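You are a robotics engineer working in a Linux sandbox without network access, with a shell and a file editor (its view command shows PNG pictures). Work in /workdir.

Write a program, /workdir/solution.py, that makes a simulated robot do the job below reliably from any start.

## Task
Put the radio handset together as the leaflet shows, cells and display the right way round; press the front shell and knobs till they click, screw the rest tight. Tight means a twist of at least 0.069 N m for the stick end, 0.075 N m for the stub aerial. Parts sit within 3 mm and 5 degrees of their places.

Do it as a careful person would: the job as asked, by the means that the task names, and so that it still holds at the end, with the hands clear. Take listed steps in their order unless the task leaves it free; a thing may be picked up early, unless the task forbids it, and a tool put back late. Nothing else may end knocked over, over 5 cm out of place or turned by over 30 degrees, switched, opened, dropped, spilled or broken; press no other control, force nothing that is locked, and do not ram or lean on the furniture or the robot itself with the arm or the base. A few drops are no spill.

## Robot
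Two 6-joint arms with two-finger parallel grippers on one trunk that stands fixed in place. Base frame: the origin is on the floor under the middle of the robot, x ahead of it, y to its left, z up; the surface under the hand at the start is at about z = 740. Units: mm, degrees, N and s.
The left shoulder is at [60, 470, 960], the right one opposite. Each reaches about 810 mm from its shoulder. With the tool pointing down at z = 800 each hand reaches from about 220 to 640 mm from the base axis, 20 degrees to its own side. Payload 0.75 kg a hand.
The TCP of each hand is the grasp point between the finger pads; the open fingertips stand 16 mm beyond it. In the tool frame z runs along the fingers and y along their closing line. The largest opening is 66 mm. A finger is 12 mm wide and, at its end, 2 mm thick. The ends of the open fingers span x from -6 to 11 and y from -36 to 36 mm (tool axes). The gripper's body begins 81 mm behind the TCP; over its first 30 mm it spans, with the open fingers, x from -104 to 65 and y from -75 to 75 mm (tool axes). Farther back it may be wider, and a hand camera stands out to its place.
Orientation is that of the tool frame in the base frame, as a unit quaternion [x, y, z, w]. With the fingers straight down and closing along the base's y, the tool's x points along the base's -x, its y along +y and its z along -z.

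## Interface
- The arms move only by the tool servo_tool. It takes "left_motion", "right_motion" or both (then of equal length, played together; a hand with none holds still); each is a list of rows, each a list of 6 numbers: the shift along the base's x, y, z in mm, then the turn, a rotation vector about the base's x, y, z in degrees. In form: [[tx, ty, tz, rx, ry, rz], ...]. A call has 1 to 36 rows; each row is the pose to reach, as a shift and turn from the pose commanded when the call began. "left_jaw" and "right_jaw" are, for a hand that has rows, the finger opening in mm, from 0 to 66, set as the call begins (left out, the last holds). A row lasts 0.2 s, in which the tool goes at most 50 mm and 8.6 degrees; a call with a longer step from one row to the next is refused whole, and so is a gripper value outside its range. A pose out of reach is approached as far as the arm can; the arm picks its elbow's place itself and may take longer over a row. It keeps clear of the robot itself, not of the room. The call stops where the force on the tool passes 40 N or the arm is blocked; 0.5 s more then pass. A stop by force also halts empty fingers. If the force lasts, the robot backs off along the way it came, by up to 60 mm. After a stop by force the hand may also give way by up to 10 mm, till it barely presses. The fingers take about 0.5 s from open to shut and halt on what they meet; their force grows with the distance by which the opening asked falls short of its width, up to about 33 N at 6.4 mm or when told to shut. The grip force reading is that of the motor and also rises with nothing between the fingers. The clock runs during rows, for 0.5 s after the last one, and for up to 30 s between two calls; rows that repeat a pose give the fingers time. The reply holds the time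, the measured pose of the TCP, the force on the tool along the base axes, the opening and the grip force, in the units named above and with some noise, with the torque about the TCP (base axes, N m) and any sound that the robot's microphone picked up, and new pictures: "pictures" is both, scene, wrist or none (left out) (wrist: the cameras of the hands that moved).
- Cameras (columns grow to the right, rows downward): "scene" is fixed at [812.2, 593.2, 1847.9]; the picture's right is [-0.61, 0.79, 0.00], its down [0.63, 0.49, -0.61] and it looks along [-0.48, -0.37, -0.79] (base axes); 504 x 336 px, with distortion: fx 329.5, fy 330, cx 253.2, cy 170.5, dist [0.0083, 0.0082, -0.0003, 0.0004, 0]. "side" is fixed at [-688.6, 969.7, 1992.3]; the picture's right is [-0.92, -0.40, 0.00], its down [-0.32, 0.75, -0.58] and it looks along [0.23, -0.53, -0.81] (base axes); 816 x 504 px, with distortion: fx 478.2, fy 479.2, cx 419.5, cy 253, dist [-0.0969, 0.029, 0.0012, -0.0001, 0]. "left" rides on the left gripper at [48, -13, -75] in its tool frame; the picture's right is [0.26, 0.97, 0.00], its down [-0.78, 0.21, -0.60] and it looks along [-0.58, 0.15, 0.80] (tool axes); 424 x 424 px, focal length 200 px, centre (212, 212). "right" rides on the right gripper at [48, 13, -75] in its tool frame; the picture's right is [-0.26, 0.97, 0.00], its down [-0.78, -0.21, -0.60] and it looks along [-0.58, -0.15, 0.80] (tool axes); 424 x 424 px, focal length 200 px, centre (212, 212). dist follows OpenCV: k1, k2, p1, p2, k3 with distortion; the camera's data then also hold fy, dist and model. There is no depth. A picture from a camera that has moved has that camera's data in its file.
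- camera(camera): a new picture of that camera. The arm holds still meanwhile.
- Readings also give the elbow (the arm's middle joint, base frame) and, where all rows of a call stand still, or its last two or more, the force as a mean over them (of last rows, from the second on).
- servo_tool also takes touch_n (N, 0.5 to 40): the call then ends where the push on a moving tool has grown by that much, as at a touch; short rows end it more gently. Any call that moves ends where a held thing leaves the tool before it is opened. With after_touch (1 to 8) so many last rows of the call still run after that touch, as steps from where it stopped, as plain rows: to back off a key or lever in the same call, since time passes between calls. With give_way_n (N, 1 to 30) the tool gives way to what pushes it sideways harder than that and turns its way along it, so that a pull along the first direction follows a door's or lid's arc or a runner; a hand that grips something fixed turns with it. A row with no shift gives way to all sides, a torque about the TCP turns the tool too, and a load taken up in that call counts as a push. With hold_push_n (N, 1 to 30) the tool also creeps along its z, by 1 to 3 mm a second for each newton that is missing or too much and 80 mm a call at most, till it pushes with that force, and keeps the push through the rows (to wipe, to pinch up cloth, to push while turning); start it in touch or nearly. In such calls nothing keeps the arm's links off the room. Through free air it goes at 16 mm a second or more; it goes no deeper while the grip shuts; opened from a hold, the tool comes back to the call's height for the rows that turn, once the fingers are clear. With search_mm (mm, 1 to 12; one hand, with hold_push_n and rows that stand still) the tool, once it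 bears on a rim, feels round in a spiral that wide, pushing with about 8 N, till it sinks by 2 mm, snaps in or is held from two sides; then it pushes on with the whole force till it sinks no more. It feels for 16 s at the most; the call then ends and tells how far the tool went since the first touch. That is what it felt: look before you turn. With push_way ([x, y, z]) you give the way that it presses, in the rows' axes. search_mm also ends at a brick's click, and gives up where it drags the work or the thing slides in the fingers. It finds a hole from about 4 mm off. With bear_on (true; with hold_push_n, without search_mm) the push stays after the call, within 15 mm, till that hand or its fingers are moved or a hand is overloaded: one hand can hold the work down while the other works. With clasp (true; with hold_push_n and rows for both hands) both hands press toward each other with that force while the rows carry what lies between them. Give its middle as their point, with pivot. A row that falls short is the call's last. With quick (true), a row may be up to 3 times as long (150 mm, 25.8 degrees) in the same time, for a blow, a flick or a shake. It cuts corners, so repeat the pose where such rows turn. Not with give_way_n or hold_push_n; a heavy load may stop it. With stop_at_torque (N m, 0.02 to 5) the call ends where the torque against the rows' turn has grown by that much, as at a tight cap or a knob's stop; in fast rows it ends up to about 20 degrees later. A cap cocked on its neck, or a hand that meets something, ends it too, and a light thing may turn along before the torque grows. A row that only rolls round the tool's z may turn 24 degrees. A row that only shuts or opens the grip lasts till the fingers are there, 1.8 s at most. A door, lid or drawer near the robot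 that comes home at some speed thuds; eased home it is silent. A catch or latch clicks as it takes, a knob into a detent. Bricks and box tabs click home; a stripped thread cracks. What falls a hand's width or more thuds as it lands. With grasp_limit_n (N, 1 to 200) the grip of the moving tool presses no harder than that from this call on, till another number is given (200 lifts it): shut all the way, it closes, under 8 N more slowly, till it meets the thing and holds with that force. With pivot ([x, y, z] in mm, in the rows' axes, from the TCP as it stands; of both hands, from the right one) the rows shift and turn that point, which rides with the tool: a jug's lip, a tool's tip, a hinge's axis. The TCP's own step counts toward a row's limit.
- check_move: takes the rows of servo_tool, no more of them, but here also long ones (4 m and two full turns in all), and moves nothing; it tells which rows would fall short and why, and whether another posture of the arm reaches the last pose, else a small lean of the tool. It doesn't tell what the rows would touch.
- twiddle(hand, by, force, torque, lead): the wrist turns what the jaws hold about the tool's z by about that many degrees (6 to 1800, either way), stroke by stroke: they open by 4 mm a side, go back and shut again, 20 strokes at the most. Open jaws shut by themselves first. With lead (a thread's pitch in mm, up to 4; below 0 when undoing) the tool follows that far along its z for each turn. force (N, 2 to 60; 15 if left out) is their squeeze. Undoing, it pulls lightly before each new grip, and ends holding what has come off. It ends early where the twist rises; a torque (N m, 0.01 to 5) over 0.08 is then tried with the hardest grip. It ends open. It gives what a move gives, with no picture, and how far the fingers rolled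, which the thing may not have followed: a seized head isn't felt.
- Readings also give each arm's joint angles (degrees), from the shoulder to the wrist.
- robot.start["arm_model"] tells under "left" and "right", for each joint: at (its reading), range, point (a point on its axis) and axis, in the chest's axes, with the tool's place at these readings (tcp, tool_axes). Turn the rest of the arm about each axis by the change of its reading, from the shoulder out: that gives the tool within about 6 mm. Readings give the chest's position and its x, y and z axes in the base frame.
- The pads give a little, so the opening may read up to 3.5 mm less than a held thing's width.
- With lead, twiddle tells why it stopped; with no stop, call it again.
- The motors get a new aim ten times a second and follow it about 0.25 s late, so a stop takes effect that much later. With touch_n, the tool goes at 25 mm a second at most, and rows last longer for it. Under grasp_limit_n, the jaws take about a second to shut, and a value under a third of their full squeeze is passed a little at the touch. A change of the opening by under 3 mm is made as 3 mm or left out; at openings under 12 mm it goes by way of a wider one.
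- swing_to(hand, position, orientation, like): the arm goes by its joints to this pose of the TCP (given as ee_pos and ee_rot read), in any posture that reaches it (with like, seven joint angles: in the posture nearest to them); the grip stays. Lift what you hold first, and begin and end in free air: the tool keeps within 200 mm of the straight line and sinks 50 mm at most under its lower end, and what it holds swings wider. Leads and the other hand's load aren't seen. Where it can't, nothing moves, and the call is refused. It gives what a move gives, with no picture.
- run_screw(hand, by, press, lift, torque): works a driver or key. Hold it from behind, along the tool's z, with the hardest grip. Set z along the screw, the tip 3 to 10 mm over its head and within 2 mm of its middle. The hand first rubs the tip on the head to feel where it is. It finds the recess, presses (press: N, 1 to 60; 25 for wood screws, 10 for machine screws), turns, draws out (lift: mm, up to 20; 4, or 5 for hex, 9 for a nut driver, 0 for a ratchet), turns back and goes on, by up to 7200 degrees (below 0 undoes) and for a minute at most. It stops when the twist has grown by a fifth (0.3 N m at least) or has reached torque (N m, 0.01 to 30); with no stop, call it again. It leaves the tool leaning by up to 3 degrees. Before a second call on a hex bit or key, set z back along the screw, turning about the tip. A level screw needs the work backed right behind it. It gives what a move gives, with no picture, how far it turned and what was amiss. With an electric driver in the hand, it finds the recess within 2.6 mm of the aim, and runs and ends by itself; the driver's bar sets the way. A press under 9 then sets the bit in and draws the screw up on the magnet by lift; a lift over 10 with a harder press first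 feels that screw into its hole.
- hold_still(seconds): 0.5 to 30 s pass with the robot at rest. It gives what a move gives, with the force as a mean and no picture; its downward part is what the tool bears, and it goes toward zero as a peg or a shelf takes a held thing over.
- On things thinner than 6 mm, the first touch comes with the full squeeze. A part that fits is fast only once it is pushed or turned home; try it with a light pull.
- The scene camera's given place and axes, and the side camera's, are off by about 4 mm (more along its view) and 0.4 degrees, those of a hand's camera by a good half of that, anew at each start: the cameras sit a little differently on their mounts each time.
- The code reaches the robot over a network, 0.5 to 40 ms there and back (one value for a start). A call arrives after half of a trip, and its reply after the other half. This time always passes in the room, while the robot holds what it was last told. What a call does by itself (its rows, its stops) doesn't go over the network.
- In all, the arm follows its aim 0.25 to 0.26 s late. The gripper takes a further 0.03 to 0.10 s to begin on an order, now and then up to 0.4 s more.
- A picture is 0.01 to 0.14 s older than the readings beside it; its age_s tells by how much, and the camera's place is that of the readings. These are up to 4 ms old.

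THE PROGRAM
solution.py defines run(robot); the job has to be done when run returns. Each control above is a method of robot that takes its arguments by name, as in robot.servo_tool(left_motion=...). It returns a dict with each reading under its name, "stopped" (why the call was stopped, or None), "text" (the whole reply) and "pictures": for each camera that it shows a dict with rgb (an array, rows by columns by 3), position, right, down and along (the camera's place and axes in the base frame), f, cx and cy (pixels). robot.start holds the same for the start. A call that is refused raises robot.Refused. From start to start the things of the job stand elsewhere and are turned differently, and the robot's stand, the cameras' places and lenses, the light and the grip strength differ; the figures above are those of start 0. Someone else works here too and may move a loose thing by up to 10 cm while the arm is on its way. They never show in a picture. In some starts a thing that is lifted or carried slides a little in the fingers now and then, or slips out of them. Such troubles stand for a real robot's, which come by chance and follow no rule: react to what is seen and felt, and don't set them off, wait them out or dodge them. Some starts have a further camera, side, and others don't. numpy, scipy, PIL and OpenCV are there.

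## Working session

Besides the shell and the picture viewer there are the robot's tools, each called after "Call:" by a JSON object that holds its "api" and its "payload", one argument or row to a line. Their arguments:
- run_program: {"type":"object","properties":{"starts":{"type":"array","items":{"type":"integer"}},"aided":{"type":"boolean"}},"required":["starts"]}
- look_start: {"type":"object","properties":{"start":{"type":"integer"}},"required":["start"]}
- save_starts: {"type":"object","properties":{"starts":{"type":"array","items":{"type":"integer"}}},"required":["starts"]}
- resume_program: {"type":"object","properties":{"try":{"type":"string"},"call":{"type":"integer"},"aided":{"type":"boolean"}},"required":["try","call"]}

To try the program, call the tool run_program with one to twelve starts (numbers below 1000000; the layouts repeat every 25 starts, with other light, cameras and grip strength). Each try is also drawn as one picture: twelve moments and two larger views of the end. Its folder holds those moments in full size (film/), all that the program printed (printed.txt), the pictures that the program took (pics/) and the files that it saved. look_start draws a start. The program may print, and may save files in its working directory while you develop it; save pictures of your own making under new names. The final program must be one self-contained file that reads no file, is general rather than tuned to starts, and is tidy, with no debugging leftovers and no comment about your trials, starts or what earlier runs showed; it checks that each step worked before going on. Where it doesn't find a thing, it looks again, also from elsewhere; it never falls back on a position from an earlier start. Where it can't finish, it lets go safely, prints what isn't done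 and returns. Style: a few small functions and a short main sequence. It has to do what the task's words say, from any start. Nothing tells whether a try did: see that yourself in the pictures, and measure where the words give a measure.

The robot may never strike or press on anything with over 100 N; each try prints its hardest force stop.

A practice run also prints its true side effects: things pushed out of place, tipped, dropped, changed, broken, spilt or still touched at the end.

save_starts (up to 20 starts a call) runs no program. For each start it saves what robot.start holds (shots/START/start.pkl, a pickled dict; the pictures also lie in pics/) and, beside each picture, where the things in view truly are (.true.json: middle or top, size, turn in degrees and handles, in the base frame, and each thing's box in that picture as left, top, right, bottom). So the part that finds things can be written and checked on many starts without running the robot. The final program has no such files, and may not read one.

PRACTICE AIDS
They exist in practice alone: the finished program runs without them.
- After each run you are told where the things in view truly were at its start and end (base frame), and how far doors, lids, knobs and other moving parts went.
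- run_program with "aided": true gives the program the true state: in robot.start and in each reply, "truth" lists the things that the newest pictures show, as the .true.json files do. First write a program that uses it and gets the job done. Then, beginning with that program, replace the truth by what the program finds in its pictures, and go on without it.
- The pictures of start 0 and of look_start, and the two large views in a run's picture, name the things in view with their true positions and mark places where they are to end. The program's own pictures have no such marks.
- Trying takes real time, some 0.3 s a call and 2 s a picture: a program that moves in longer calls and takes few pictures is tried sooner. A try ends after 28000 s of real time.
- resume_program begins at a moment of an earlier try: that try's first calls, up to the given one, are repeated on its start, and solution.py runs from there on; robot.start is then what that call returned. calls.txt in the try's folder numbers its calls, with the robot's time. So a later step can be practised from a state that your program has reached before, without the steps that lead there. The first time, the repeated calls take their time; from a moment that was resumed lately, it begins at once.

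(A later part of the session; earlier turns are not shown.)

```bash
cd /workdir && cat src/c_vision.py src/d_calibration.py src/f_finding.py
```

```text
# ---------------------------------------------------------------- pictures

FOCAL, CENTRE, FINGER_ROW = 200.4, 211.5, 135
MAT_COLOUR = np.array([0.84, 1.0, 0.84])


def tones(rgb):
    """Brightness and two colour differences, on a logarithmic scale."""
    logs = np.log(np.asarray(rgb, np.float32) + 20)
    return logs @ np.array([[1 / 3, 1, 0], [1 / 3, -1, 1], [1 / 3, 0, -1]], np.float32)


def likeness(colours, tone, shade=0):
    """How well each tone fits its colour, from 0 to 1, where shade may have taken so much of its brightness."""
    distances = []
    for ranges in (COLOUR_RANGES[colours, 0], COLOUR_RANGES[colours, 1]):
        low, high = ranges[..., 0] - np.float32((shade, shade / 20, shade / 20)), ranges[..., 1]
        beyond = np.maximum(0, np.maximum(low - tone, tone - high)) * np.float32((5, 20, 20))
        distances.append(dot(beyond, beyond))
    return np.exp(-0.5 * np.minimum(*distances))


class View:
    """A hand-camera picture with the arm's state at the time."""

    def __init__(self, arm, rgb, shade=0):
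        self.arm, self.joints, self.opening, self.rgb, self.shade = arm, arm.joints, arm.opening, rgb, shade
        self.develop()

    def develop(self):
        self.tones = tones(cv2.GaussianBlur(self.rgb.astype(np.float32), (0, 0), 0.7) * self.arm.white_balance)
        self.locate()

    def locate(self):
        self.tool = self.arm.true_pose(self.joints)
        self.camera = self.tool @ self.arm.mount()

    def pixels(self, points):
        local = (points - self.camera[:3, 3]) @ self.camera[:3, :3]
        depth = np.maximum(local[..., 2], 1e-3)
        return local[..., :2] / depth[..., None] * FOCAL + CENTRE, depth

    def sample(self, pixels):
        flat = np.resize(pixels.astype(np.float32), (pixels.size // 2048 + 1, 1024, 2))
        values = cv2.remap(self.tones, flat, None, cv2.INTER_LINEAR, borderMode=cv2.BORDER_REPLICATE)
        return values.reshape(-1, 3)[:pixels.size // 2].reshape(pixels.shape[:-1] + (3,))

    def shows(self, points, others=(), margin=1.0):
        """Whether each point is in the picture, not behind a finger or one of the other (shape, pose)."""
        pixels, _ = self.pixels(points)
        seen = (abs(pixels - CENTRE) < CENTRE - 4).all(-1)
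        fingers = [(FINGER, frame, margin, FINGER_ROW) for frame in finger_poses(self.tool, self.opening)]
        for shape, frame, grown, row in fingers + [(shape, frame, -0.25, 0) for shape, frame in others]:
            back, test = inv(frame), seen & (pixels[..., 1] > row)
            seen[test] = ~shape.hides(apply(back, self.camera[None, :3, 3]), apply(back, points[test]), grown)
        return seen


def outline(view, shape, frames, others):
    """The edge points that the view should show of the shape in each of the frames."""
    eyes = apply(inv(frames), view.camera[None, :3, 3])
    facing = dot(shape.normals, (eyes - shape.points)[:, :, None]) > 0
    border = facing[..., 0] != facing[..., 1]
    which, index = np.nonzero(border | facing[..., 0] & shape.sharp)
    if len(frames) <= 10:
        free = ~shape.hides(eyes[which, 0], shape.points[index])
        which, index = which[free], index[free]
    world = [dot(frames[which, :3, :3], v[index, None]) for v in (shape.points, shape.tangents, shape.middles)]
    lever, tangent, middle = world
    origin = frames[which, :3, 3]
    seen = view.shows(origin + lever, others)
    return [v[seen] for v in (which, index, border[which, index], origin, lever, tangent, middle)]


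def match(view, shape, frames, reach, others=()):
    """Compares the shape's edges with the picture's, up to reach pixels away.

    For each frame, gives the normal equations of the nudge that lays them on one another, and a score.
    """
    which, index, border, origin, lever, tangent, middle = outline(view, shape, frames, others)
    pixel, depth = view.pixels(origin + lever)
    along = view.pixels(origin + lever + tangent)[0] - pixel
    across = unit(along[:, ::-1] * (1, -1))
    across *= np.sign(dot(across, pixel - view.pixels(origin + middle)[0]) + 1e-9)[:, None]
    offsets = np.arange(-round(reach) - 3, round(reach) + 4)
    profile = view.sample(pixel[:, None] + across[:, None] * offsets[:, None])
    contrast = norm((profile[:, 2:] - profile[:, :-2]) * np.float32((1, 1.5, 1.2)))
    before, peak, after = contrast[:, 1:-3], contrast[:, 2:-2], contrast[:, 3:-1]
    found = offsets[3:-3] + np.clip(0.5 * (after - before) / np.maximum(2 * peak - before - after, 1e-6), -1, 1)
    alike = likeness(shape.colours[index, None], profile, view.shade)
    inside, outside = np.maximum(alike[:, 1:-5], alike[:, :-6]), np.minimum(alike[:, 5:-1], alike[:, 6:])
    merit = (peak >= np.maximum(before, after)) * peak ** 2 / (peak ** 2 + 0.07 ** 2)
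    apart = 0.6 * ~np.isin(shape.colours[index, None], (ANY, GREY))
    merit *= np.where(border[:, None], inside * (1 - apart * outside), np.maximum(inside, outside))
    merit *= np.exp(-2 * (found / reach) ** 2)
    best = np.arange(len(index)), merit.argmax(1)
    merit, found, length = merit[best], found[best], norm(along)
    normal = np.c_[across * FOCAL, -dot(across, pixel - CENTRE)] / depth[:, None] @ view.camera[:3, :3].T
    rows = np.c_[normal, np.radians(np.cross(lever, normal)), found]
    weighted = rows * np.sqrt(merit * np.minimum(length, 3) / 3)[:, None]
    ends = np.searchsorted(which, np.arange(len(frames) + 1))
    sums = np.array([weighted[a:b].T @ weighted[a:b] for a, b in zip(ends, ends[1:])])
    main = border & (shape.colours[index] == shape.solids[0][0])
    credit = np.where(main, merit, 0.5 * (merit - 0.3))
    score = np.stack([np.bincount(which, length * v, len(frames)) for v in (credit, main)], -1)
    return sums[:, :6, :6], sums[:, :6, 6], score


def colour_match(view, shape, frames, others=()):
    """For each frame, how many of the shape's patches in sight have their colour, and how many are in sight."""
    points, normals, colours = shape.patches
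    eyes = apply(inv(frames), view.camera[None, :3, 3])
    which, index = np.nonzero((dot(normals, unit(eyes - points)) > 0.25) & (colours != ANY))
    if len(frames) <= 10:
        free = ~shape.hides(eyes[which, 0], points[index], -0.05)
        which, index = which[free], index[free]
    world = dot(frames[which, :3, :3], points[index, None]) + frames[which, :3, 3]
    seen = view.shows(world, others)
    alike = likeness(colours[index], view.sample(view.pixels(world)[0]), view.shade)
    return np.stack([np.bincount(which, seen * v, len(frames)) for v in (alike, 1)], -1)


def quality(views, shape, frames, others=(), reach=2):
    """How well the views show the shape in each frame, by its edges and its colours; about 0 to 1."""
    edges = sum(match(view, shape, frames, reach, others)[2] for view in views)
    colours = sum(colour_match(view, shape, frames, others) for view in views)
    return np.sqrt(edges[:, 0].clip(0) / (edges[:, 1] + 20) * colours[:, 0] / (colours[:, 1] + 1))


def fit(views, shape, frames, slack, reaches, others=()):
    """Refines the frames in all views. slack is how far they may stray: six spreads, or an information matrix."""
    start, prior = frames, np.diag(np.power(slack, -2.0)) if np.ndim(slack) == 1 else slack
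    for reach in reaches:
        information, pull, score = map(sum, zip(*(match(view, shape, frames, reach, others) for view in views)))
        trust = min(1, (2 / reach) ** 2)
        pull = pull * trust + dot(prior, step_between(frames, start)[:, None])
        frames = nudged(frames, np.linalg.solve(information * trust + prior, pull[..., None])[..., 0])
    return frames, score, information


def sharpest(view, shape, frame, frames, others):
    """Of many frames near one, that which lays the shape's edges on the most contrast in the picture."""
    _, index, _, origin, lever, tangent, _ = outline(view, shape, frame[None], others)
    along = view.pixels(origin + lever + tangent)[0] - view.pixels(origin + lever)[0]
    if len(index) == 0:
        return frame
    evenly = np.searchsorted(np.cumsum(norm(along)), np.linspace(0, 0.999, 400) * norm(along).sum())
    across = unit(along[evenly, ::-1] * (1, -1))
    pixels = view.pixels(apply(frames, shape.points[index[evenly]]))[0]
    contrast = norm(view.sample(pixels + across) - view.sample(pixels - across))
    return frames[np.tanh(contrast / 0.4).sum(-1).argmax()]


# ---------------------------------------------------------------- calibration

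def balance_white(arm, views):
    pixels = np.vstack([view.rgb[::4, ::4].reshape(-1, 3) for view in views if view.arm is arm]).astype(float)
    red, green, blue = pixels.T
    mat = np.median(pixels[(green > 1.04 * red) & (green > blue) & (green > 60)], 0)
    arm.white_balance = np.float32(MAT_COLOUR * mat[1] / mat)


def find_mat(views):
    """Where a rectangle of the mat's size covers the most green."""
    grid = np.dstack(np.meshgrid(np.arange(200, 850, 5), np.arange(-600, 600, 5), MAT_TOP, indexing='ij'))[..., :3]
    votes = np.zeros(grid.shape[:2], np.float32)
    for view in views:
        tone = view.sample(view.pixels(grid)[0])
        votes += view.shows(grid) * (likeness(GREEN_MAT, tone) - likeness(WOOD, tone))
    covered = cv2.boxFilter(np.sign(votes.round()), -1, (128, 58), borderType=cv2.BORDER_CONSTANT)
    return pose(grid.reshape(-1, 3)[covered.argmax()])


def calibrate(arm, views, mat, reaches):
    """Fits the errors of the arm's joints, camera mount and base so that its views show the bench where it is."""
    spreads = np.r_[1, 0.5, 0.5, 3, 1.5, 3, 2, 2, 2, 0.2, 0.2, 0.2, 10, 10, 1.5, 0.35, 0.35, 0.01]
    wobble = np.diag([0.2] * 3 + [0.04] * 3) ** 2
    for reach in reaches:
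        information, pull = np.diag(spreads ** -2.0), -arm.errors / spreads ** 2
        probes = arm.errors + np.eye(len(spreads)) * 0.01
        for view in views:
            cameras = arm.true_pose(view.joints, probes) @ arm.mount(probes)
            slopes = step_between(mat, view.camera @ inv(cameras) @ mat) / 0.01
            seen, wanted, _ = match(view, MAT if reach > 3 else MAT_WITH_SHELL, mat[None], reach)
            seen, wanted = (v[0] * min(1, (2 / reach) ** 2) for v in (seen, wanted))
            weight = slopes @ inv(np.eye(6) + seen @ wobble)
            information += weight @ seen @ slopes.T
            pull += weight @ wanted
        arm.errors = arm.errors + np.linalg.solve(information, pull)
        for view in views:
            view.locate()


# ---------------------------------------------------------------- finding parts

FREE, SLIDING = np.array([5, 5, 5, 20, 20, 20]), np.array([5, 5, 0.3, 0.3, 0.3, 20])
QUARTER_TURNS = pose(turn=np.degrees(Rotation.create_group('O').as_rotvec()))
SEEN = 0.45


def ground(mat, points, inset=0):
    """The height of the mat or the table under each point."""
    return np.where((abs(points - mat[:3, 3])[..., :2] < MAT_SIZE / 2 - inset).all(-1), MAT_TOP, TABLE_TOP)


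def middle_of(kind, frames):
    return apply(frames, kind.middle[None])[..., 0, :]


def centred(kind, turns, point):
    """The frames turned as given, with the middle of the part's body at the point."""
    return shifted(turns, point - middle_of(kind, turns))


def lowest(kind, frames):
    return apply(frames, kind.shape.corners)[..., 2].min(-1)


def set_down(kind, frames, mat):
    return raised(frames, ground(mat, middle_of(kind, frames)) - lowest(kind, frames))


def alike_poses(kind, frame):
    return frame @ about(Z, np.arange(kind.repeats) * 360 / kind.repeats)


def nearest_alike(kind, frame, other):
    """Of the frames that leave the part looking the same, the one most like the other."""
    poses = frame @ about(Z, np.arange(0, 360, 1 if kind.repeats == ROUND else 360 / kind.repeats))
    return poses[norm(step_between(poses, other)[:, 3:]).argmin()]


def levelled(kind, frame):
    """The nearest pose in which the part can rest on a level surface."""
    up = frame[2, :3]
    downs = alike_poses(kind, kind.rests[:, None])[..., 2, :3].reshape(-1, 3)
    if kind.repeats == ROUND:
        downs = np.c_[np.outer(norm(kind.rests[:, 2, :2]), unit(up[:2])), kind.rests[:, 2, 2]]
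    face = frame[:3, :3] @ downs[np.argmax(downs @ up)]
    angle = np.degrees(np.arccos(np.clip(face[2], -1, 1)))
    return centred(kind, about(unit(np.cross(face, Z)), angle) @ frame, middle_of(kind, frame))


def resting_turns(kind):
    """Orientations that cover the ways in which a part may lie about."""
    step = 15 if kind.size[0] > 100 else 30
    return np.concatenate([about(Z, np.arange(0, 360 / (kind.repeats if abs(rest[2, 2]) > 0.9 else 1), step)) @ rest
                           for rest in kind.rests])


def lookalikes(kind, frame):
    """The other poses in which the part's body would fill much the same space."""
    turns = QUARTER_TURNS[(abs(abs(QUARTER_TURNS[:, :3, :3]) @ kind.size - kind.size) < 2.5).all(1)]
    if kind.repeats > 2:
        turns = np.array([UPRIGHT, UPSIDE_DOWN] + ON_SIDE * bool(np.ptp(kind.size) < 5))
    turned = centred(kind, frame @ turns[np.trace(turns, axis1=1, axis2=2) < 3], middle_of(kind, frame))
    return np.concatenate([turned, frame @ pose(np.outer(SIGNS, Z) * kind.size[2] / 5)])


def nearest_views(kind, views, point, count):
    """The closest views that show all round the point."""
    probes = point + np.vstack([np.eye(3), -np.eye(3)]) * np.minimum(max(kind.size) / 2, (40, 40, 10))
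    shares = np.array([view.shows(probes).mean() for view in views])
    order = np.argsort([view.pixels(point)[1] / (share ** 2 + 1e-6) for view, share in zip(views, shares)])
    return [views[i] for i in order[:count] if shares[i] >= 0.5]


def plausibility(kind, frames, mat, others):
    """Less than 1 for each frame in which the part would float, or lie in the ground or in other things."""
    corners, points = apply(frames, kind.shape.corners), apply(frames, kind.shape.patches[0][::3])
    gap = (corners[..., 2] - ground(mat, corners, 3)).min(-1)
    inside = np.zeros(points.shape[:-1], bool)
    for shape, frame in others:
        inside |= shape.distance(apply(inv(frame), points)) < -1
    return np.interp(gap, (-10, -2.5, 6, 12), (0.3, 1, 1, 0.7)) * (1 - 2 * inside.mean(-1))


def refined(kind, views, frames, mat, others, reaches):
    """The frames fitted both freely and as resting on the ground, with their qualities."""
    free = fit(views, kind.shape, frames, FREE, reaches, others)[0]
    level = set_down(kind, np.array([levelled(kind, frame) for frame in free]), mat)
    frames = np.stack([free, fit(views, kind.shape, level, SLIDING, (4, 3, 2, 2), others)[0]])
    qualities = np.array([quality(views, kind.shape, some, others) * plausibility(kind, some, mat, others)
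                          for some in frames])
    chosen = np.argmax(qualities + [[0], [0.03 + 0.05 / len(views)]], 0), np.arange(len(free))
    return frames[chosen], qualities[chosen]


def best_pose(kind, views, frames, mat, others, reach):
    """The pose that the views show best, near one of the frames or a lookalike of it, with its quality."""
    if len(frames) > 5:
        frames = fit(views, kind.body, frames, FREE, reach * np.array([1, 0.8, 0.6, 0.45]))[0]
        qualities = quality(views, kind.shape, frames, reach=3)
        if qualities.max() < 0.2:
            return frames[0], 0
        frames = frames[np.argsort(-qualities)[:5]]
    frames, qualities = refined(kind, views, frames, mat, others, (reach * 0.7, 4, 3, 2, 2))
    frame, good = frames[qualities.argmax()], qualities.max()
    if good > 0.3:
        frames, qualities = refined(kind, views, lookalikes(kind, frame), mat, others, (reach, 4, 3, 2))
        if qualities.max() > good + 0.12 / len(views):
            return frames[qualities.argmax()], qualities.max()
    return frame, good


def slid_about(frame, point, step):
    """The frame slid over the table by up to 7 steps each way, and turned about the point by up to 2."""
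    grid = np.array(list(itertools.product(range(-7, 8), range(-7, 8), [0], [0], [0], range(-2, 3))))
    return pose(point + step * grid[:, :3], step * grid[:, 3:]) @ pose(-point) @ frame


class Votes:
    """How much each spot over a patch of the bench looks like each colour, over all views."""

    def __init__(self, views, low, high, heights=(7, 21, 35, 50)):
        axes = np.arange(low[0], high[0], 4), np.arange(low[1], high[1], 4), TABLE_TOP + np.array(heights)
        self.spots = np.stack(np.meshgrid(*axes, indexing='ij'), -1)
        self.views, self.samples, self.counts = views, [], np.zeros(self.spots.shape[:-1])
        for view in views:
            seen = norm(self.spots - view.camera[:3, 3]) < 420
            seen[seen] = view.shows(self.spots[seen], margin=2)
            self.samples.append((seen, view.sample(view.pixels(self.spots[seen])[0])))
            self.counts += seen
        self.bare = self.share([GREEN_MAT, WOOD])

    def share(self, colours):
        total = np.zeros(self.counts.shape)
        for seen, tone in self.samples:
            total[seen] += np.max([likeness(colour, tone) for colour in colours], 0)
        return total / (self.counts + 0.5)

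    def peaks(self, kind, mat, taken, count):
        """The likeliest spots for a kind of part, away from the (shape, pose) already taken."""
        body = self.share([kind.colour]).max(-1, keepdims=True)
        share = self.share(set(kind.shape.colours) - {ANY}) * np.sqrt(body) * (1 - self.bare) ** 2
        width = np.sort(kind.size)[1] / 4
        share = cv2.GaussianBlur(share, (0, 0), width / 4) - 0.7 * cv2.GaussianBlur(share, (0, 0), width * 0.8)
        free = np.ones(share.shape, bool)
        for shape, frame in taken:
            near = norm(self.spots - frame[:3, 3]) < shape.radius + 10
            free[near] &= shape.distance(apply(inv(frame), self.spots[near])) > 5
        share *= free * (self.spots[..., 2] > ground(mat, self.spots)) * np.where(free.all(-1), 1, 0.3)[..., None]
        for _ in range(count):
            spot = self.spots.reshape(-1, 3)[share.argmax()]
            yield spot
            share[norm((self.spots - spot)[..., :2]) < max(kind.size) * 0.7] = -1


def nearby(taken, point, distance):
    return [(shape, frame) for shape, frame in taken if norm(frame[:3, 3] - point) < shape.radius + distance]


def find(kind, count, votes, mat, taken):
    """The poses of at most so many parts of a kind, the clearest first, with their qualities."""
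    found = []
    for spot in votes.peaks(kind, mat, taken, count + 10):
        views = nearest_views(kind, votes.views, spot, 6)
        if len(views) >= 2:
            frames = centred(kind, resting_turns(kind), spot)
            frames = set_down(kind, frames, mat) if len(kind.rests) == 1 else frames
            frame, good = best_pose(kind, views, frames, mat, nearby(taken, spot, 60), 6 + max(kind.size) / 6)
            twins = [item for item in found if norm(middle_of(kind, item[0]) - middle_of(kind, frame)) < 12]
            if good > max([SEEN - 0.1] + [other for _, other in twins]):
                found = [item for item in found if not any(item is twin for twin in twins)] + [(frame, good)]
        if sum(good > SEEN + 0.2 for _, good in found) >= count:
            break
    return sorted(found, key=lambda item: -item[1])[:count]
```

```bash
cd /workdir && cat src/g_bench.py src/h_planning.py src/i_watching.py
```

```text
# ---------------------------------------------------------------- the bench

GRID_CORNER, GRID_SIZE = np.array([100, -760]), np.array([840, 1680])
MARGINS, MARGIN_COSTS = (0, 1.5, 3, 6, 12), np.array([np.inf, 10, 3, 1, 0.3])
FINGER_POINTS = np.vstack([FINGER.points[::2], FINGER.patches[0][::4], FINGER.corners])
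BODY_POINTS = GRIPPER_BODY.patches[0][GRIPPER_BODY.patches[1][:, 2] > -0.5]
SET, PRESS, SCREW = range(3)


class Part:
    """A part, its seat in the back shell's frame, and how far above the seat it first meets the handset."""

    def __init__(self, kind, seat, entry, fixing=SET, torque=None):
        self.kind, self.seat, self.entry, self.fixing, self.torque = kind, seat, entry, fixing, torque
        self.frame, self.seated = None, False

    def uprightness(self, frames):
        """1 where the part is the same way up as in its seat, -1 where it is upside down."""
        return (frames[..., 2, :3] @ alike_poses(self.kind, self.seat)[:, 2, :3].T).max(-1)


def leaflet():
    """The parts in the order of assembly."""
    return ([Part(RADIO, pose((22, 0, FLOOR)), 7)]
            + [Part(CELL, pose((-45, y + 32.5, FLOOR + 9), 90 * X), 14) for y in (47, -47)]
            + [Part(DISPLAY, pose((-14, 0, FLOOR)), 9)]
            + [Part(kind, pose((54, y, FLOOR)), 10) for kind, y in zip(TOGGLES, (74, 50, -50, -74))]
            + [Part(POT, pose((54, y, FLOOR)), 10) for y in (22, -22)]
            + [Part(kind, pose((8, y, FLOOR)), 8) for kind, y in zip(GIMBALS, (52, -52))]
            + [Part(FRONT, pose((0, 0, 12)), 21, PRESS)]
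            + [Part(KNOB, pose((54, y, 36.5)), 7, PRESS) for y in (22, -22)]
            + [Part(STICK_END, pose((8, y, 46)), 7.5, SCREW, 0.069) for y in (52, -52)]
            + [Part(AERIAL, pose((86, 0, 27.3)), 8, SCREW, 0.075)])


class Bench:
    """All that is known of the arms, the mat and the parts."""

    def __init__(self, robot):
        self.arms = self.right, self.left = Arm(robot, 'right'), Arm(robot, 'left')
        self.shell, self.parts = Part(BACK, UPRIGHT, 0), leaflet()
        self.mat = self.backdrop = None

    def things(self, without=None):
        return [(part.kind.shape, part.frame) for part in [self.shell] + self.parts
                if part is not without and part.frame is not None]

    def shift_handset(self, frame):
        for part in self.parts:
            if part.seated:
                part.frame = frame @ inv(self.shell.frame) @ part.frame
        self.shell.frame = frame


def cells(points):
    return tuple(np.clip((points[..., k] + 0.5 - GRID_CORNER[k]).astype(np.int32), 0, GRID_SIZE[k] - 1) for k in (0, 1))


def stamp(heights, solids, frame):
    for _, corners in solids:
        world = apply(frame, corners)
        outline = cv2.convexHull(np.stack(cells(world)[::-1], -1))
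        x, y, width, height = cv2.boundingRect(outline)
        patch = heights[y:y + height, x:x + width]
        np.maximum(patch, cv2.fillConvexPoly(np.zeros_like(patch), outline - (x, y), world[:, 2].max()), out=patch)


def grown(heights, radius):
    return cv2.dilate(heights, cv2.getStructuringElement(cv2.MORPH_ELLIPSE, (int(2 * radius) | 1,) * 2))


def backdrop(bench, views):
    """The heights of the table, the mat and the clutter round it, which is wherever no view sees bare table."""
    layers = np.array([0, 15, 35, 60, 90, 130])
    corner = bench.mat[:2, 3] + (TABLE_EDGE + 10, -600)
    votes = Votes(views, corner, corner + (520, 1340), layers)
    clear = (votes.bare > 0.25) | (votes.counts == 0) & (layers >= 35)
    clutter = np.zeros(GRID_SIZE, np.float32)
    clutter[cells(votes.spots[:, :, 0])] = TABLE_TOP + np.where(clear, layers, 200).min(-1)
    heights, known = np.full(GRID_SIZE, TABLE_TOP, np.float32), np.zeros(GRID_SIZE, np.float32)
    stamp(heights, [box(ANY, MAT_SIZE, (-1, 0))] + NEST + PINS, bench.mat)
    for shape, frame in bench.things():
        stamp(known, shape.solids, frame)
    explained = (grown(known, 16) > 0) | (grown(heights, 8) > TABLE_TOP)
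    return np.maximum(heights, cv2.dilate(clutter * ~explained, np.ones((5, 5))))


def finger_points(openings):
    """Points on both fingers in the tool's frame, for each opening."""
    points = FINGER_POINTS + np.multiply.outer(openings, Y / 2)[..., None, :]
    return np.concatenate([points, points * (1, -1, 1)], -2)


class Relief:
    """The heights of everything but one part, on a grid of 1 mm."""

    def __init__(self, bench, without=None):
        self.heights = bench.backdrop.copy()
        for shape, frame in bench.things(without):
            stamp(self.heights, shape.solids, frame)
        self.grown = [grown(self.heights, margin) for margin in MARGINS]
        level = grown(self.heights, 1) == -grown(-self.heights, 1)
        level &= np.isin(self.heights, (TABLE_TOP, MAT_TOP))
        level[:cells(bench.mat[:3, 3] + X * TABLE_EDGE)[0]] = False
        self.room = cv2.distanceTransform(level.astype(np.uint8), cv2.DIST_L2, 5)

    def gap(self, points, margin=-1):
        """How far the lowest of the points lies above what is under or near it."""
        return (points[..., 2] - self.grown[margin][cells(points)]).min(-1)

    def crowding(self, tools, openings):
        """A cost for each tool pose that grows as things come near the gripper, and is infinite where it hits."""
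        fingers, body = apply(tools, finger_points(openings)), self.gap(apply(tools, BODY_POINTS), 3)
        under = cells(fingers)
        gaps = np.stack([(fingers[..., 2] - heights[under]).min(-1) for heights in self.grown], -1)
        cost = np.where(gaps < 1, MARGIN_COSTS, 0).max(-1) + np.maximum(0, 2.5 - gaps[..., 0]) / 2
        return np.where(body < 2, np.inf, cost + 3 * np.maximum(0, 1 - body / 20) ** 2)


# ---------------------------------------------------------------- planning

Grips = collections.namedtuple('Grips', 'poses widths openings fine sort costs')
Leg = collections.namedtuple('Leg', 'cost arm grip width opening target final')
STEEPEST, TURN_COST, STOPOVER_COST = 66, 10, 20


def tilt(tools):
    return np.degrees(np.arccos(np.clip(-tools[..., 2, 2], -1, 1)))


def tool_at(points, azimuth, lean=0, roll=0):
    """A tool that points down, leaning so that it reaches out along the azimuth."""
    return pose(points) @ about(Z, azimuth) @ about(Y, 180 - lean) @ about(Z, roll)


def azimuth(vectors):
    return np.degrees(np.arctan2(vectors[..., 1], vectors[..., 0]))


def some(grips, which):
    return Grips(*(values[which] for values in grips))


def all_grips(part):
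    """Tool poses in the part's frame. Grips of one sort differ only in ways that do not matter once it is lifted."""
    rows = np.array([(*point, *turn, width, index, k * (len(hold) < ROUND), lean, depth, gap)
                     for index, hold in enumerate(part.kind.holds) for k, (point, turn, width) in enumerate(hold)
                     for lean, depth, gap in itertools.product(range(-180, 180, 5), (4, 2), (5, 3))])
    widths, index, side, lean, depth, gap = rows[:, 6:].T
    across = np.where((part.fixing == SCREW) & (lean == 0), 0.5, PAD_MIDDLE)
    poses = pose(rows[:, :3], rows[:, 3:6]) @ about(Y, 180 - lean) @ pose(np.c_[-across, 0 * lean, depth - FINGERTIP])
    upward = (levelled(part.kind, part.frame) @ poses)[:, 2, :2]
    sort = np.unique(np.c_[index, side, (30 * upward).round()], axis=0, return_inverse=True)[1].ravel()
    costs = np.where(abs(upward[:, 1]) < 0.45, (4 - depth) / 4 + (5 - gap) / 2 + index / 4, np.inf)
    return Grips(poses, widths, widths + 2 * gap, index == 0, sort, costs)


def awkwardness(arm, tools):
    """The cost of a tool pose and of the way up from it."""
    strain = np.maximum(arm.strain(tools), arm.strain(raised(tools, 25)))
    return np.where(tilt(tools) < STEEPEST, strain + (tilt(tools) / 25) ** 2, np.inf)


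def usable_grips(arm, part, relief):
    """The cheapest grip of each sort with which the arm can take the part where it lies."""
    def self_contact(grips):
        points = apply(grips.poses, finger_points(grips.openings))
        return np.interp([part.kind.shape.distance(each).min() for each in points], (0.5, 2), (3, 0), np.inf)

    grips = all_grips(part)
    for cost in (lambda grips: awkwardness(arm, part.frame @ grips.poses),
                 lambda grips: relief.crowding(part.frame @ grips.poses, grips.openings), self_contact):
        grips.costs[:] += cost(grips)
        grips = some(grips, np.argsort(grips.costs)[:(grips.costs < np.inf).sum()])
    return some(grips, np.unique(grips.sort, return_index=True)[1])


def cheapest_leg(arm, grips, targets, costs, relief, final, prospect=None):
    """targets and costs have a row for each grip. What is dear to compute is computed only where it can matter."""
    tools = targets @ grips.poses[:, None]
    costs = costs + grips.costs[:, None] + awkwardness(arm, tools)
    best = Leg(np.inf, *[None] * 6)
    for chunk in np.array_split(np.argsort(costs, axis=None)[:4000], 20):
        g, t = np.unravel_index(chunk, costs.shape)
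        if len(chunk) == 0 or costs[g[0], t[0]] >= best.cost:
            break
        totals = costs[g, t] + relief.crowding(tools[g, t], grips.openings[g]) + (prospect(g, t) if prospect else 0)
        g, t = g[totals.argmin()], t[totals.argmin()]
        if totals.min() < best.cost:
            best = Leg(totals.min(), arm, grips.poses[g], grips.widths[g], grips.openings[g], targets[g, t], final)
    return best


def seating(bench, part, arm, grips, relief):
    seats = alike_poses(part.kind, bench.shell.frame @ part.seat)
    tilts = tilt(alike_poses(part.kind, part.seat) @ grips.poses[:, None])
    costs = np.where(grips.fine[:, None] & (tilts < (16 if part.fixing == SET else 1)), tilts / 5, np.inf)
    return cheapest_leg(arm, grips, np.broadcast_to(seats, costs.shape + (4, 4)), costs, relief, True)


def stopover(bench, part, arm, grips, relief, turn, short):
    """A leg to a free spot, on which the part may be turned by a quarter about the fingers' closing line.

    It is let go short of level by so many halves of the angle at which it would topple, and falls the rest.
    """
    kind, level = part.kind, levelled(part.kind, part.frame)
    lean = short * min(20, np.degrees(np.arctan2(min(kind.size[:2]), np.ptp(kind.shape.corners[:, 2]))) / 2)
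    lines = (level @ grips.poses)[:, :3, 1]
    square = about(Z, 90 - azimuth(lines)) @ level
    useful = part.uprightness(about(Y, turn) @ square) >= part.uprightness(level) + abs(turn) / 180 - 0.1
    useful &= tilt(about(Y, turn - lean) @ square @ grips.poses) < STEEPEST
    grips, square = some(grips, useful), square[useful]
    x, y, _ = bench.mat[:3, 3]
    spots = np.array(list(itertools.product(np.arange(x - 170, x + 70, 20), np.arange(y - 200, y + 440, 20), [0])))
    rest = about(Y, turn) @ about(Z, 90 - azimuth(lines[:1])) @ level
    radius = norm((apply(rest, kind.shape.corners) - middle_of(kind, rest)[:, None])[..., :2]).max(initial=0)
    spots = spots[(relief.room[cells(spots)] > radius + 4) & (norm((spots - shoulder(arm.side))[:, :2]) < 720)]
    spots, yaws = np.repeat(spots, 12, 0), np.tile(np.arange(0, 360, 30), len(spots))
    places = pose(spots + np.outer(ground(bench.mat, spots), Z), np.outer(yaws, Z))
    released, rests = (centred(kind, about(Y, angle) @ square, 0) for angle in (turn - lean, turn))
    released, rests = (raised(frames, -lowest(kind, frames)) for frames in (released, rests))
    standing = (part.uprightness(rests) > 0.9)[:, None]
    costs = (TURN_COST if turn else STOPOVER_COST + 6 * abs(short)) + np.maximum(0, 2 - (relief.room[cells(spots)] - radius) / 15)
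    costs = costs + np.maximum(0, norm((spots - shoulder(bench.left.side))[:, :2]) - 540) / np.where(standing, 12, 50)
    costs += (spots[:, 0] < x - 150) + 3 * (norm((spots - middle_of(kind, part.frame))[:, :2]) < 30) * (turn == 0)

    def prospect(g, t):
        return turning_cost(bench, kind, places[t] @ rests[g], relief) * (abs(rests[g, 2, 2]) < 0.5) * ~standing[g, 0]

    return cheapest_leg(arm, grips, places @ released[:, None], costs, relief, False, prospect)


def turning_cost(bench, kind, frames, relief):
    """How hard it will be to stand a part up that lies in each of the frames."""
    tools = np.array([tool_at(middle_of(kind, frames) + 2 * Z, azimuth(-frames[:, :3, 2]), lean, roll)
                      for lean, roll in ((36, 0), (42, 180))]) @ pose((-PAD_MIDDLE, 0, 2 - FINGERTIP))
    costs = np.minimum(*(arm.strain(tools) for arm in bench.arms))
    costs += np.maximum(0, 15 - relief.gap(apply(tools, BODY_POINTS[::3]))) / 3
    return np.minimum(10, costs.min(0))


def work_site(bench, arm, grips, relief):
    """A leg that takes the back shell to free table where the arm can work on it pointing straight down."""
    x, y, _ = bench.mat[:3, 3]
    places = np.array(list(itertools.product(np.arange(x - 120, x + 100, 10), np.arange(y + 400, y + 640, 10),
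                                             [TABLE_TOP], [0], [0], range(0, 360, 15))))
    sites = pose(places[:, :3], places[:, 3:])
    footprint = np.array(list(itertools.product(np.linspace(-70, 70, 15), np.linspace(-90, 90, 19), [0])) + [(95, 0, 0)])
    room = relief.room[cells(apply(sites, footprint))].min(-1)
    seats = apply(sites, np.array([part.seat[:3, 3] for part in bench.parts]))
    radii = norm((seats - shoulder(arm.side))[..., :2])
    costs = np.where(room > 6, 60 / (room + 1), np.inf) + (np.maximum(0, abs(radii - 370).max(-1) - 90) / 40) ** 2
    costs += np.maximum(0, x - 130 - seats[..., 0].min(-1)) / 20
    best = np.argsort(costs)[:600]
    return cheapest_leg(arm, grips, np.broadcast_to(sites[best], (len(grips.poses), 600, 4, 4)), costs[best], relief, True)


def plan(bench, part):
    """The cheapest next leg of the part's way to its seat."""
    if part.kind.repeats == ROUND and abs(part.frame[2, 2]) < 0.9:
        part.frame = part.frame @ about(Z, azimuth(part.frame[2]))
    relief = Relief(bench, part)
    grips = usable_grips(bench.left, part, relief)
    if part is bench.shell:
        legs = [work_site(bench, bench.left, grips, relief)]
    else:
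        legs = [seating(bench, part, bench.left, grips, relief)]
        if legs[0].cost > STOPOVER_COST:
            for arm, grips in ((bench.left, grips), (bench.right, usable_grips(bench.right, part, relief))):
                for turn, short in ((90, 1), (-90, -1), (0, 0), (0, 1), (0, -1)):
                    if len(grips.poses) and min(leg.cost for leg in legs) > STOPOVER_COST + 8 * (abs(short) > abs(turn)) - 10 * bool(turn):
                        legs.append(stopover(bench, part, arm, grips, relief, turn, short))
    leg = min(legs, key=lambda leg: leg.cost)
    if leg.cost == np.inf:
        raise Mishap('no way to take it')
    return leg


# ---------------------------------------------------------------- moving about and looking

# Where the right arm looks from (the left mirrors it): position, azimuth off its own line, lean and roll.
SURVEY = [(400, -400, 930, 0, 0, 0), (380, -400, 920, -60, 20, -150), (580, -130, 940, 0, 30, -150),
          (470, -90, 920, 0, 10, 20), (350, -340, 960, 90, 10, 100), (510, -70, 940, 60, 30, 160),
          (500, -80, 940, -60, 30, 150), (550, -260, 940, -90, 30, 160), (480, -370, 940, -60, 30, 140),
          (600, -360, 920, -60, 30, 150)]
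SURVEY_OF_SITE = [(450, -620, 980, 0, 10, 120), (330, -560, 1000, 0, 0, 0)]
CLEAREST_FIRST = [FRONT, *GIMBALS, CELL, DISPLAY, RADIO, AERIAL, *TOGGLES, KNOB, POT, STICK_END]
HANDSET_BULK = Shape([box(GREY, (150, 190), (0, 18))] + SHELL_SOLIDS[-3:], 10)
PARTS_AREA = np.array([(-196, -450), (210, 450)])
NO_LOAD = np.empty((0, 3))


def parked(arm):
    return tool_at((300, -470 * arm.side, 1000), 0)


def travel(bench, arm, target, relief, load=NO_LOAD, **options):
    """Goes to the target just over everything on the way; load is points in the tool's frame."""
    for other in bench.arms:
        if other is not arm and abs(other.tool[1, 3]) < 380:
            travel(bench, other, parked(other), relief)
    points = np.vstack([finger_points(max(arm.opening, options.get('opening', 0))), BODY_POINTS, load])
    for level in min(arm.tool[2, 3], target[2, 3]) + np.arange(0, 260, 10):
        ends = [end if end[2, 3] >= level else arm.within_reach(raised(end, level - end[2, 3]))
                for end in (arm.tool, target)]
        across = np.linspace(*arm.joints_for(np.array(ends)), 40)
        if relief.gap(apply(arm.true_pose(across), points)).min() > 12:
            break
    steps = step_between(*forward(arm.side, np.array([across[:-1], across[1:]])))
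    count = int(max(norm(steps[:, :3]).sum() / (24 if len(load) else 36), norm(steps[:, 3:]).sum() / 6)) + 2
    arm.follow(np.vstack([arm.line(arm.tool, ends[0], 20), np.linspace(across[0], across[-1], count)[1:],
                          arm.line(ends[1], target, 20)]), learn=0, **options)


def survey(bench):
    """Pictures of the whole bench from both hands."""
    views = []
    for arm in bench.arms:
        arm.swing(parked(arm))
    for arm in bench.arms:
        for x, y, z, off, lean, roll in SURVEY + SURVEY_OF_SITE * (arm is bench.left):
            point = np.array([x, y * arm.side, z])
            arm.swing(tool_at(point, azimuth(point - shoulder(arm.side)) + off * arm.side, lean, roll * arm.side))
            views.append(arm.look())
        arm.swing(parked(arm))
    return views


def get_bearings(bench, views):
    """Finds the mat, and calibrates the arms and their cameras against it."""
    for arm in bench.arms:
        balance_white(arm, views)
    for view in views:
        view.develop()
    bench.mat = find_mat(views)
    for reaches in ((70, 50, 35, 24, 16, 10), (10, 6, 4, 3, 2, 2, 2)):
        for arm in bench.arms:
            calibrate(arm, [view for view in views if view.arm is arm], bench.mat, reaches)
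        drift = np.mean([arm.errors[12:15] for arm in bench.arms], 0) * (1, 1, 0)
        bench.mat = shifted(bench.mat, -drift)
        for arm in bench.arms:
            arm.errors[12:15] -= drift
        for view in views:
            view.locate()
    bench.shell.frame = bench.mat


def take_stock(bench, views):
    """Finds all loose parts, and the clutter round them."""
    loose = [part for part in bench.parts if not part.seated]
    votes, taken = Votes(views, *bench.mat[:2, 3] + PARTS_AREA), [(HANDSET_BULK, bench.shell.frame)]
    for kind in CLEAREST_FIRST:
        parts = [part for part in loose if part.kind is kind]
        frames = [frame for frame, _ in find(kind, len(parts), votes, bench.mat, taken)] if parts else []
        taken += [(kind.shape, frame) for frame in frames]
        for part, frame in itertools.zip_longest(parts, frames):
            part.frame = frame
    bench.backdrop = backdrop(bench, views)


def viewpoints(arm, point, distance, relief):
    """Tool poses from which the arm's camera has the point well in sight."""
    way = azimuth(point - shoulder(arm.side))
    tools = np.array([tool_at((0, 0, 0), way + off, lean, roll)
                      for off, lean in [(0, 0)] + list(itertools.product(range(-90, 91, 45), (15, 30, 45)))
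                      for roll in range(-180, 180, 30)])
    sight = apply(tools @ arm.mount(), distance * unit(np.array([[0, -0.35, 1]])))[:, 0]
    tools = shifted(tools, point - sight)
    tools = tools[awkwardness(arm, tools) < 4]
    return tools[relief.gap(apply(tools, np.vstack([finger_points(WIDE_OPEN), BODY_POINTS]))) > 15]


def look_around(bench, point, distance, count):
    """Views of a point from different sides."""
    relief, views = Relief(bench), []
    arm, tools = max(((arm, viewpoints(arm, point, distance, relief)) for arm in bench.arms), key=lambda v: len(v[1]))
    eyes = (tools @ arm.mount())[:, :3, 3]
    for _ in range(min(count, len(tools))):
        apart = np.min([norm(eyes - view.camera[:3, 3]) for view in views] + [np.full(len(eyes), distance)], 0)
        best = np.argmax(apart - abs(arm.joints_for(tools) - arm.joints).max(-1) / 4)
        travel(bench, arm, tools[best], relief, opening=WIDE_OPEN)
        views.append(arm.look())
    return views


def seek(bench, part):
    """Looks for a part round the place where it was last, and then all over the bench."""
    if part.frame is not None:
        point = middle_of(part.kind, set_down(part.kind, part.frame, bench.mat))
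        views = look_around(bench, point, 240, 5)
        votes = Votes(views, point - 140, point + 140)
        for frame, good in find(part.kind, 1, votes, bench.mat, bench.things(part)):
            if good > SEEN:
                part.frame = frame
                return
    take_stock(bench, survey(bench))
    if part.frame is None:
        raise Mishap('not found')


def track(bench, part, view):
    """Updates a loose part's pose from a close view, or seeks it if it is not there."""
    others = nearby(bench.things(part), part.frame[:3, 3], part.kind.shape.radius + 40)
    frame, good = best_pose(part.kind, [view], part.frame[None], bench.mat, others, 8)
    if good > SEEN:
        part.frame = frame
    else:
        seek(bench, part)
```

```bash
cd /workdir && cat tools/harness.py tools/hooks.py tools/build.py tools/rp.py tools/sub.py; ls runs
```

```text
# ================================================================ DEV HARNESS
import os, pickle, sys, time, traceback, json, copyreg
np.set_printoptions(linewidth=200, suppress=True, precision=1)
CFG = json.load(open('/workdir/v/cfg.json'))
KINDS = {k.name: k for k in CLEAREST_FIRST + [BACK]}
LOG = open('log.txt', 'w'); DEV = dict(n=0, views=[], calls=[], stack=[], part=None, t0=time.time())
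def say(*a): print(f"[{DEV['n']}]", *a, file=LOG, flush=True)
class Rec:
    def __init__(s, r): s.r = r; s.start = r.start; s.Refused = r.Refused
    def __getattr__(s, n):
        def f(**k):
            x = getattr(s.r, n)(**k); DEV['n'] += 1
            DEV['calls'].append((DEV['n'], n, '/'.join(DEV['stack']), k, {q: y for q, y in x.items() if q not in ('pictures',)}))
            if x.get('truth'): DEV['truth'] = x['truth']
            if x.get('stopped'): say('   STOP', x['stopped'][:150])
            for q in x:
                if 'sound' in q or 'hear' in q: say('   SOUND', q, x[q])
            return x
        return f
def state(b):
    return dict(arms=[{k: v for k, v in vars(a).items() if k not in ('robot', 'reply')} for a in b.arms],
                parts=[{k: v for k, v in vars(p).items() if k not in ('kind', 'seat', 'entry', 'fixing', 'torque')} for p in [b.shell] + b.parts], mat=b.mat)
def restore(b, s):
    for a, d in zip(b.arms, s['arms']): vars(a).update(d)
    for p, d in zip([b.shell] + b.parts, s['parts']): vars(p).update(d)
    b.mat = s['mat']
def brief(f): return f"{f[:3,3]} tilt {np.degrees(np.arccos(np.clip(f[2,2],-1,1))):.0f}"
def versus(part):
    key = {'front shell': 'front', 'potentiometer': 'potent', 'stick end': 'stick end', 'back shell': 'back'}.get(part.kind.name, part.kind.name.split()[-1])
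    c = part.kind.shape.corners; cen = apply(part.frame, ((c.max(0) + c.min(0)) / 2)[None])[0]
    ts = [t for t in DEV.get('truth', []) if key in t['name'] and 'centre' in t]
    if not ts: return ''
    t = min(ts, key=lambda t: norm(cen - t['centre'])); return f"truth err {cen - t['centre']} tilt {t['tilt']}"
def hook(name, before=None, after=None):
    f = globals()[name]
    def g(*a, **k):
        DEV['stack'].append(name)
        try:
            if before: before(*a, **k)
            r = f(*a, **k)
            if after: after(r, *a, **k)
            return r
        except Mishap as e:
            if not getattr(e, 'told', 0): e.told = 1; say('MISHAP', '/'.join(DEV['stack']), e); print('MISHAP', DEV['n'], DEV['part'] and DEV['part'].kind.name, DEV['stack'][-1], str(e)[:60])
            raise
        finally: DEV['stack'].pop()
    globals()[name] = g
_look = Arm.look
def look(a, **k):
    v = _look(a, **k); b = DEV['bench']
    DEV['views'].append(dict(n=DEV['n'], tag='/'.join(DEV['stack']), arm=a.name, joints=v.joints, opening=v.opening, png=cv2.imencode('.png', v.rgb)[1],
        part=([b.shell] + b.parts).index(DEV['part']) if DEV['part'] else -1, state=pickle.loads(pickle.dumps(state(b))), truth=DEV.get('truth'), held=DEV.get('held')))
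    return v
Arm.look = look
_move = Arm.move
def move(a, target, *r, **k):
    try: _move(a, target, *r, **k)
    finally: say('    move', DEV['stack'][-1:], step_between(target, a.tool), 'F', a.reply[a.name + '_contact_force'], 'w', a.opening)
Arm.move = move
class Done(Exception): pass
def checkpoint(b, part):
    DEV['part'] = part; i = ([b.shell] + b.parts).index(part)
    os.makedirs('ck', exist_ok=True); pickle.dump(state(b), open(f"ck/{DEV['n']}.pkl", 'wb'))
    if DEV.get('bd') is not b.backdrop: DEV['bd'] = b.backdrop; np.savez_compressed('ck/backdrop', b.backdrop)
    say(f"== part {i} {part.kind.name} real {time.time() - DEV['t0']:.0f}s cpu {time.process_time():.0f}s")
    if i > CFG.get('last', 99): raise Done
exec(open('/workdir/tools/hooks.py').read())
_run, _init = run, Bench.__init__
def init(b, robot):
    _init(b, robot); DEV['bench'] = b
    if CFG.get('resume'):
        d, n = CFG['resume']; restore(b, pickle.load(open(f'/workdir/runs/{d}/ck/{n}.pkl', 'rb'))); DEV['n'] = n
        b.backdrop = np.load(f'/workdir/runs/{d}/ck/backdrop.npz')['arr_0']
        for name in ('survey', 'get_bearings', 'take_stock'):
            def once(*a, name=name, f=globals()[name]): globals()[name] = f
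            globals()[name] = once
Bench.__init__ = init
def run(robot):
    try: _run(Rec(robot))
    except Done: pass
    except Exception: say(traceback.format_exc()); print(traceback.format_exc().strip().split("\n")[-1][:150])
    pickle.dump((DEV['views'], DEV['calls']), open('rec.pkl', 'wb'))
    print(f"calls {DEV['n']} real {time.time() - DEV['t0']:.0f}s cpu {time.process_time():.0f}s")
for n_ in ('survey','get_bearings','look_around','travel','put_down','insert','seat','let_go','install'): hook(n_)
hook('take_stock', after=lambda r,b,v: say('stock', b.mat[:3,3], [p.kind.name for p in b.parts if p.frame is None]))
hook('approach', before=checkpoint)
hook('seek', before=lambda b,p: (say('SEEK'), print('seek', DEV['n'], p.kind.name)))
hook('plan', after=lambda L,b,p: say(f' plan {L.arm.name} cost {L.cost:.1f} final {L.final} w {L.width} open {L.opening} tilt {tilt(p.frame@L.grip):.0f}/{tilt(L.target@L.grip):.0f} from', brief(p.frame), 'to', brief(L.target)))
def _tb(b,p,v): DEV['before']=p.frame
hook('track', before=_tb, after=lambda r,b,p,v: say('  track', brief(p.frame), 'moved', step_between(DEV['before'],nearest_alike(p.kind,p.frame,DEV['before'])), 'q %.2f'%quality([v],p.kind.shape,p.frame[None],nearby(b.things(p),p.frame[:3,3],80))[0], versus(p)))
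hook('pick', after=lambda r,b,p,L: DEV.update(held=r))
def _hb(b,*a): DEV['before']=b.shell.frame
hook('track_handset', before=_hb, after=lambda r,b,*a: say('  handset moved', step_between(DEV['before'],b.shell.frame)))
hook('track_in_hand', after=lambda r,p,v,h: (say('  in hand moved', step_between(h,r)), DEV.update(held=r)))

def explore(bench, part, arm, home):
    def extra(): 
        return [l for l in arm.reply['text'].split('\n') if not l.startswith(('left','right','chest','time'))]
    if part.fixing==PRESS: arm.move(raised(home,0),pace=3,learn=0)
    for F in (5,10,15,20,25,30,36,44) if part.fixing==PRESS else (4,):
        try: arm.bear_down(raised(home,arm.tool[2,3]-home[2,3]-.5),F)
        except Mishap as e: say('stop',extra()); break
        say('  press %.1f got'%F, step_between(home,arm.tool), arm.reply['left_contact_force'], extra())
        if 'heard' in arm.reply: break
    arm.look()
    if part.fixing==SCREW:
        for k in range(2):
            j=arm.joints; arm.read(arm.robot.twiddle(hand='left',by=1080,force=15,torque=0.1,lead=0.7)); say('twiddle', step_between(home,arm.tool), arm.joints-j, arm.opening, extra()); arm.aim=arm.aim+arm.joints-j
            arm.look()
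"""build.py [last=N] [resume=run:call] | final"""
import glob,sys,json
s=''.join(open(f).read() for f in sorted(glob.glob('/workdir/src/*.py')))
cfg={}
for a in sys.argv[1:]:
    if '=' in a:
        k,v=a.split('='); cfg[k]=[glob.glob('/workdir/runs/'+v.split(':')[0]+'*')[0].split('/')[-1],int(v.split(':')[1])] if k=='resume' else json.loads(v)
json.dump(cfg,open('/workdir/v/cfg.json','w'))
open('/workdir/solution.py','w').write(s if 'final' in sys.argv else s+open('/workdir/tools/harness.py').read())
from lib import *
class Rp:
    def __init__(s,run):
        s.dir=[d for d in sorted(glob.glob(f'/workdir/runs/{run}*'))][0] if '_' not in run else '/workdir/runs/'+run
        s.V,s.calls=pickle.load(open(s.dir+'/rec.pkl','rb'))
    def at(s,n):
        r=[v for v in s.V if v['n']>=n][0]; return s.get(r)
    def get(s,r):
        b=Bench.__new__(Bench); b.arms=b.right,b.left=[Arm.__new__(Arm) for _ in 'ab']; b.shell,b.parts=Part(BACK,UPRIGHT,0),leaflet(); st=r['state']
        for a,d in zip(b.arms,st['arms']): vars(a).update(d)
        for p,d in zip([b.shell]+b.parts,st['parts']): vars(p).update(d)
        b.mat=st['mat']
        if not hasattr(s,'bd'): f=s.dir+'/ck/backdrop.npz'; s.bd=np.load(f)['arr_0'] if os.path.exists(f) else None
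        b.backdrop=s.bd
        v=View(b.arms[r['arm']=='left'],cv2.imdecode(r['png'],1)); v.n=r['n']; v.tag=r['tag']; v.held=r['held']; v.truth=r['truth']
        return b,([b.shell]+b.parts)[r['part']],v
    def all(s,tag=''):
        for r in s.V:
            if tag in r['tag'] and r['part']>=0: yield s.get(r)
def crop(v,p,items,r=60,scale=3): return label(draw(v,items,scale,roi_of(v,p,r)),v.n)
def sub(p,a,b,c=1):
    p='/workdir/src/'+p; s=open(p).read(); assert a in s,a; open(p,'w').write(s.replace(a,b) if c==0 else s.replace(a,b,c))
003_start2
004_start0
005_start0
006_start2
007_start2
008_start23
009_start2
010_start2
011_start100
011_start101
011_start102
011_start103
011_start104
011_start105
011_start106
011_start107
011_start108
011_start109
011_start110
011_start111
012_start23
013_start23
014_start100
015_start100
016_start100
017_start23
018_start23
019_start23
020_start23
021_start0
021_start19
021_start23
021_start5
022_start0
023_start0
024_start0
025_start0
```

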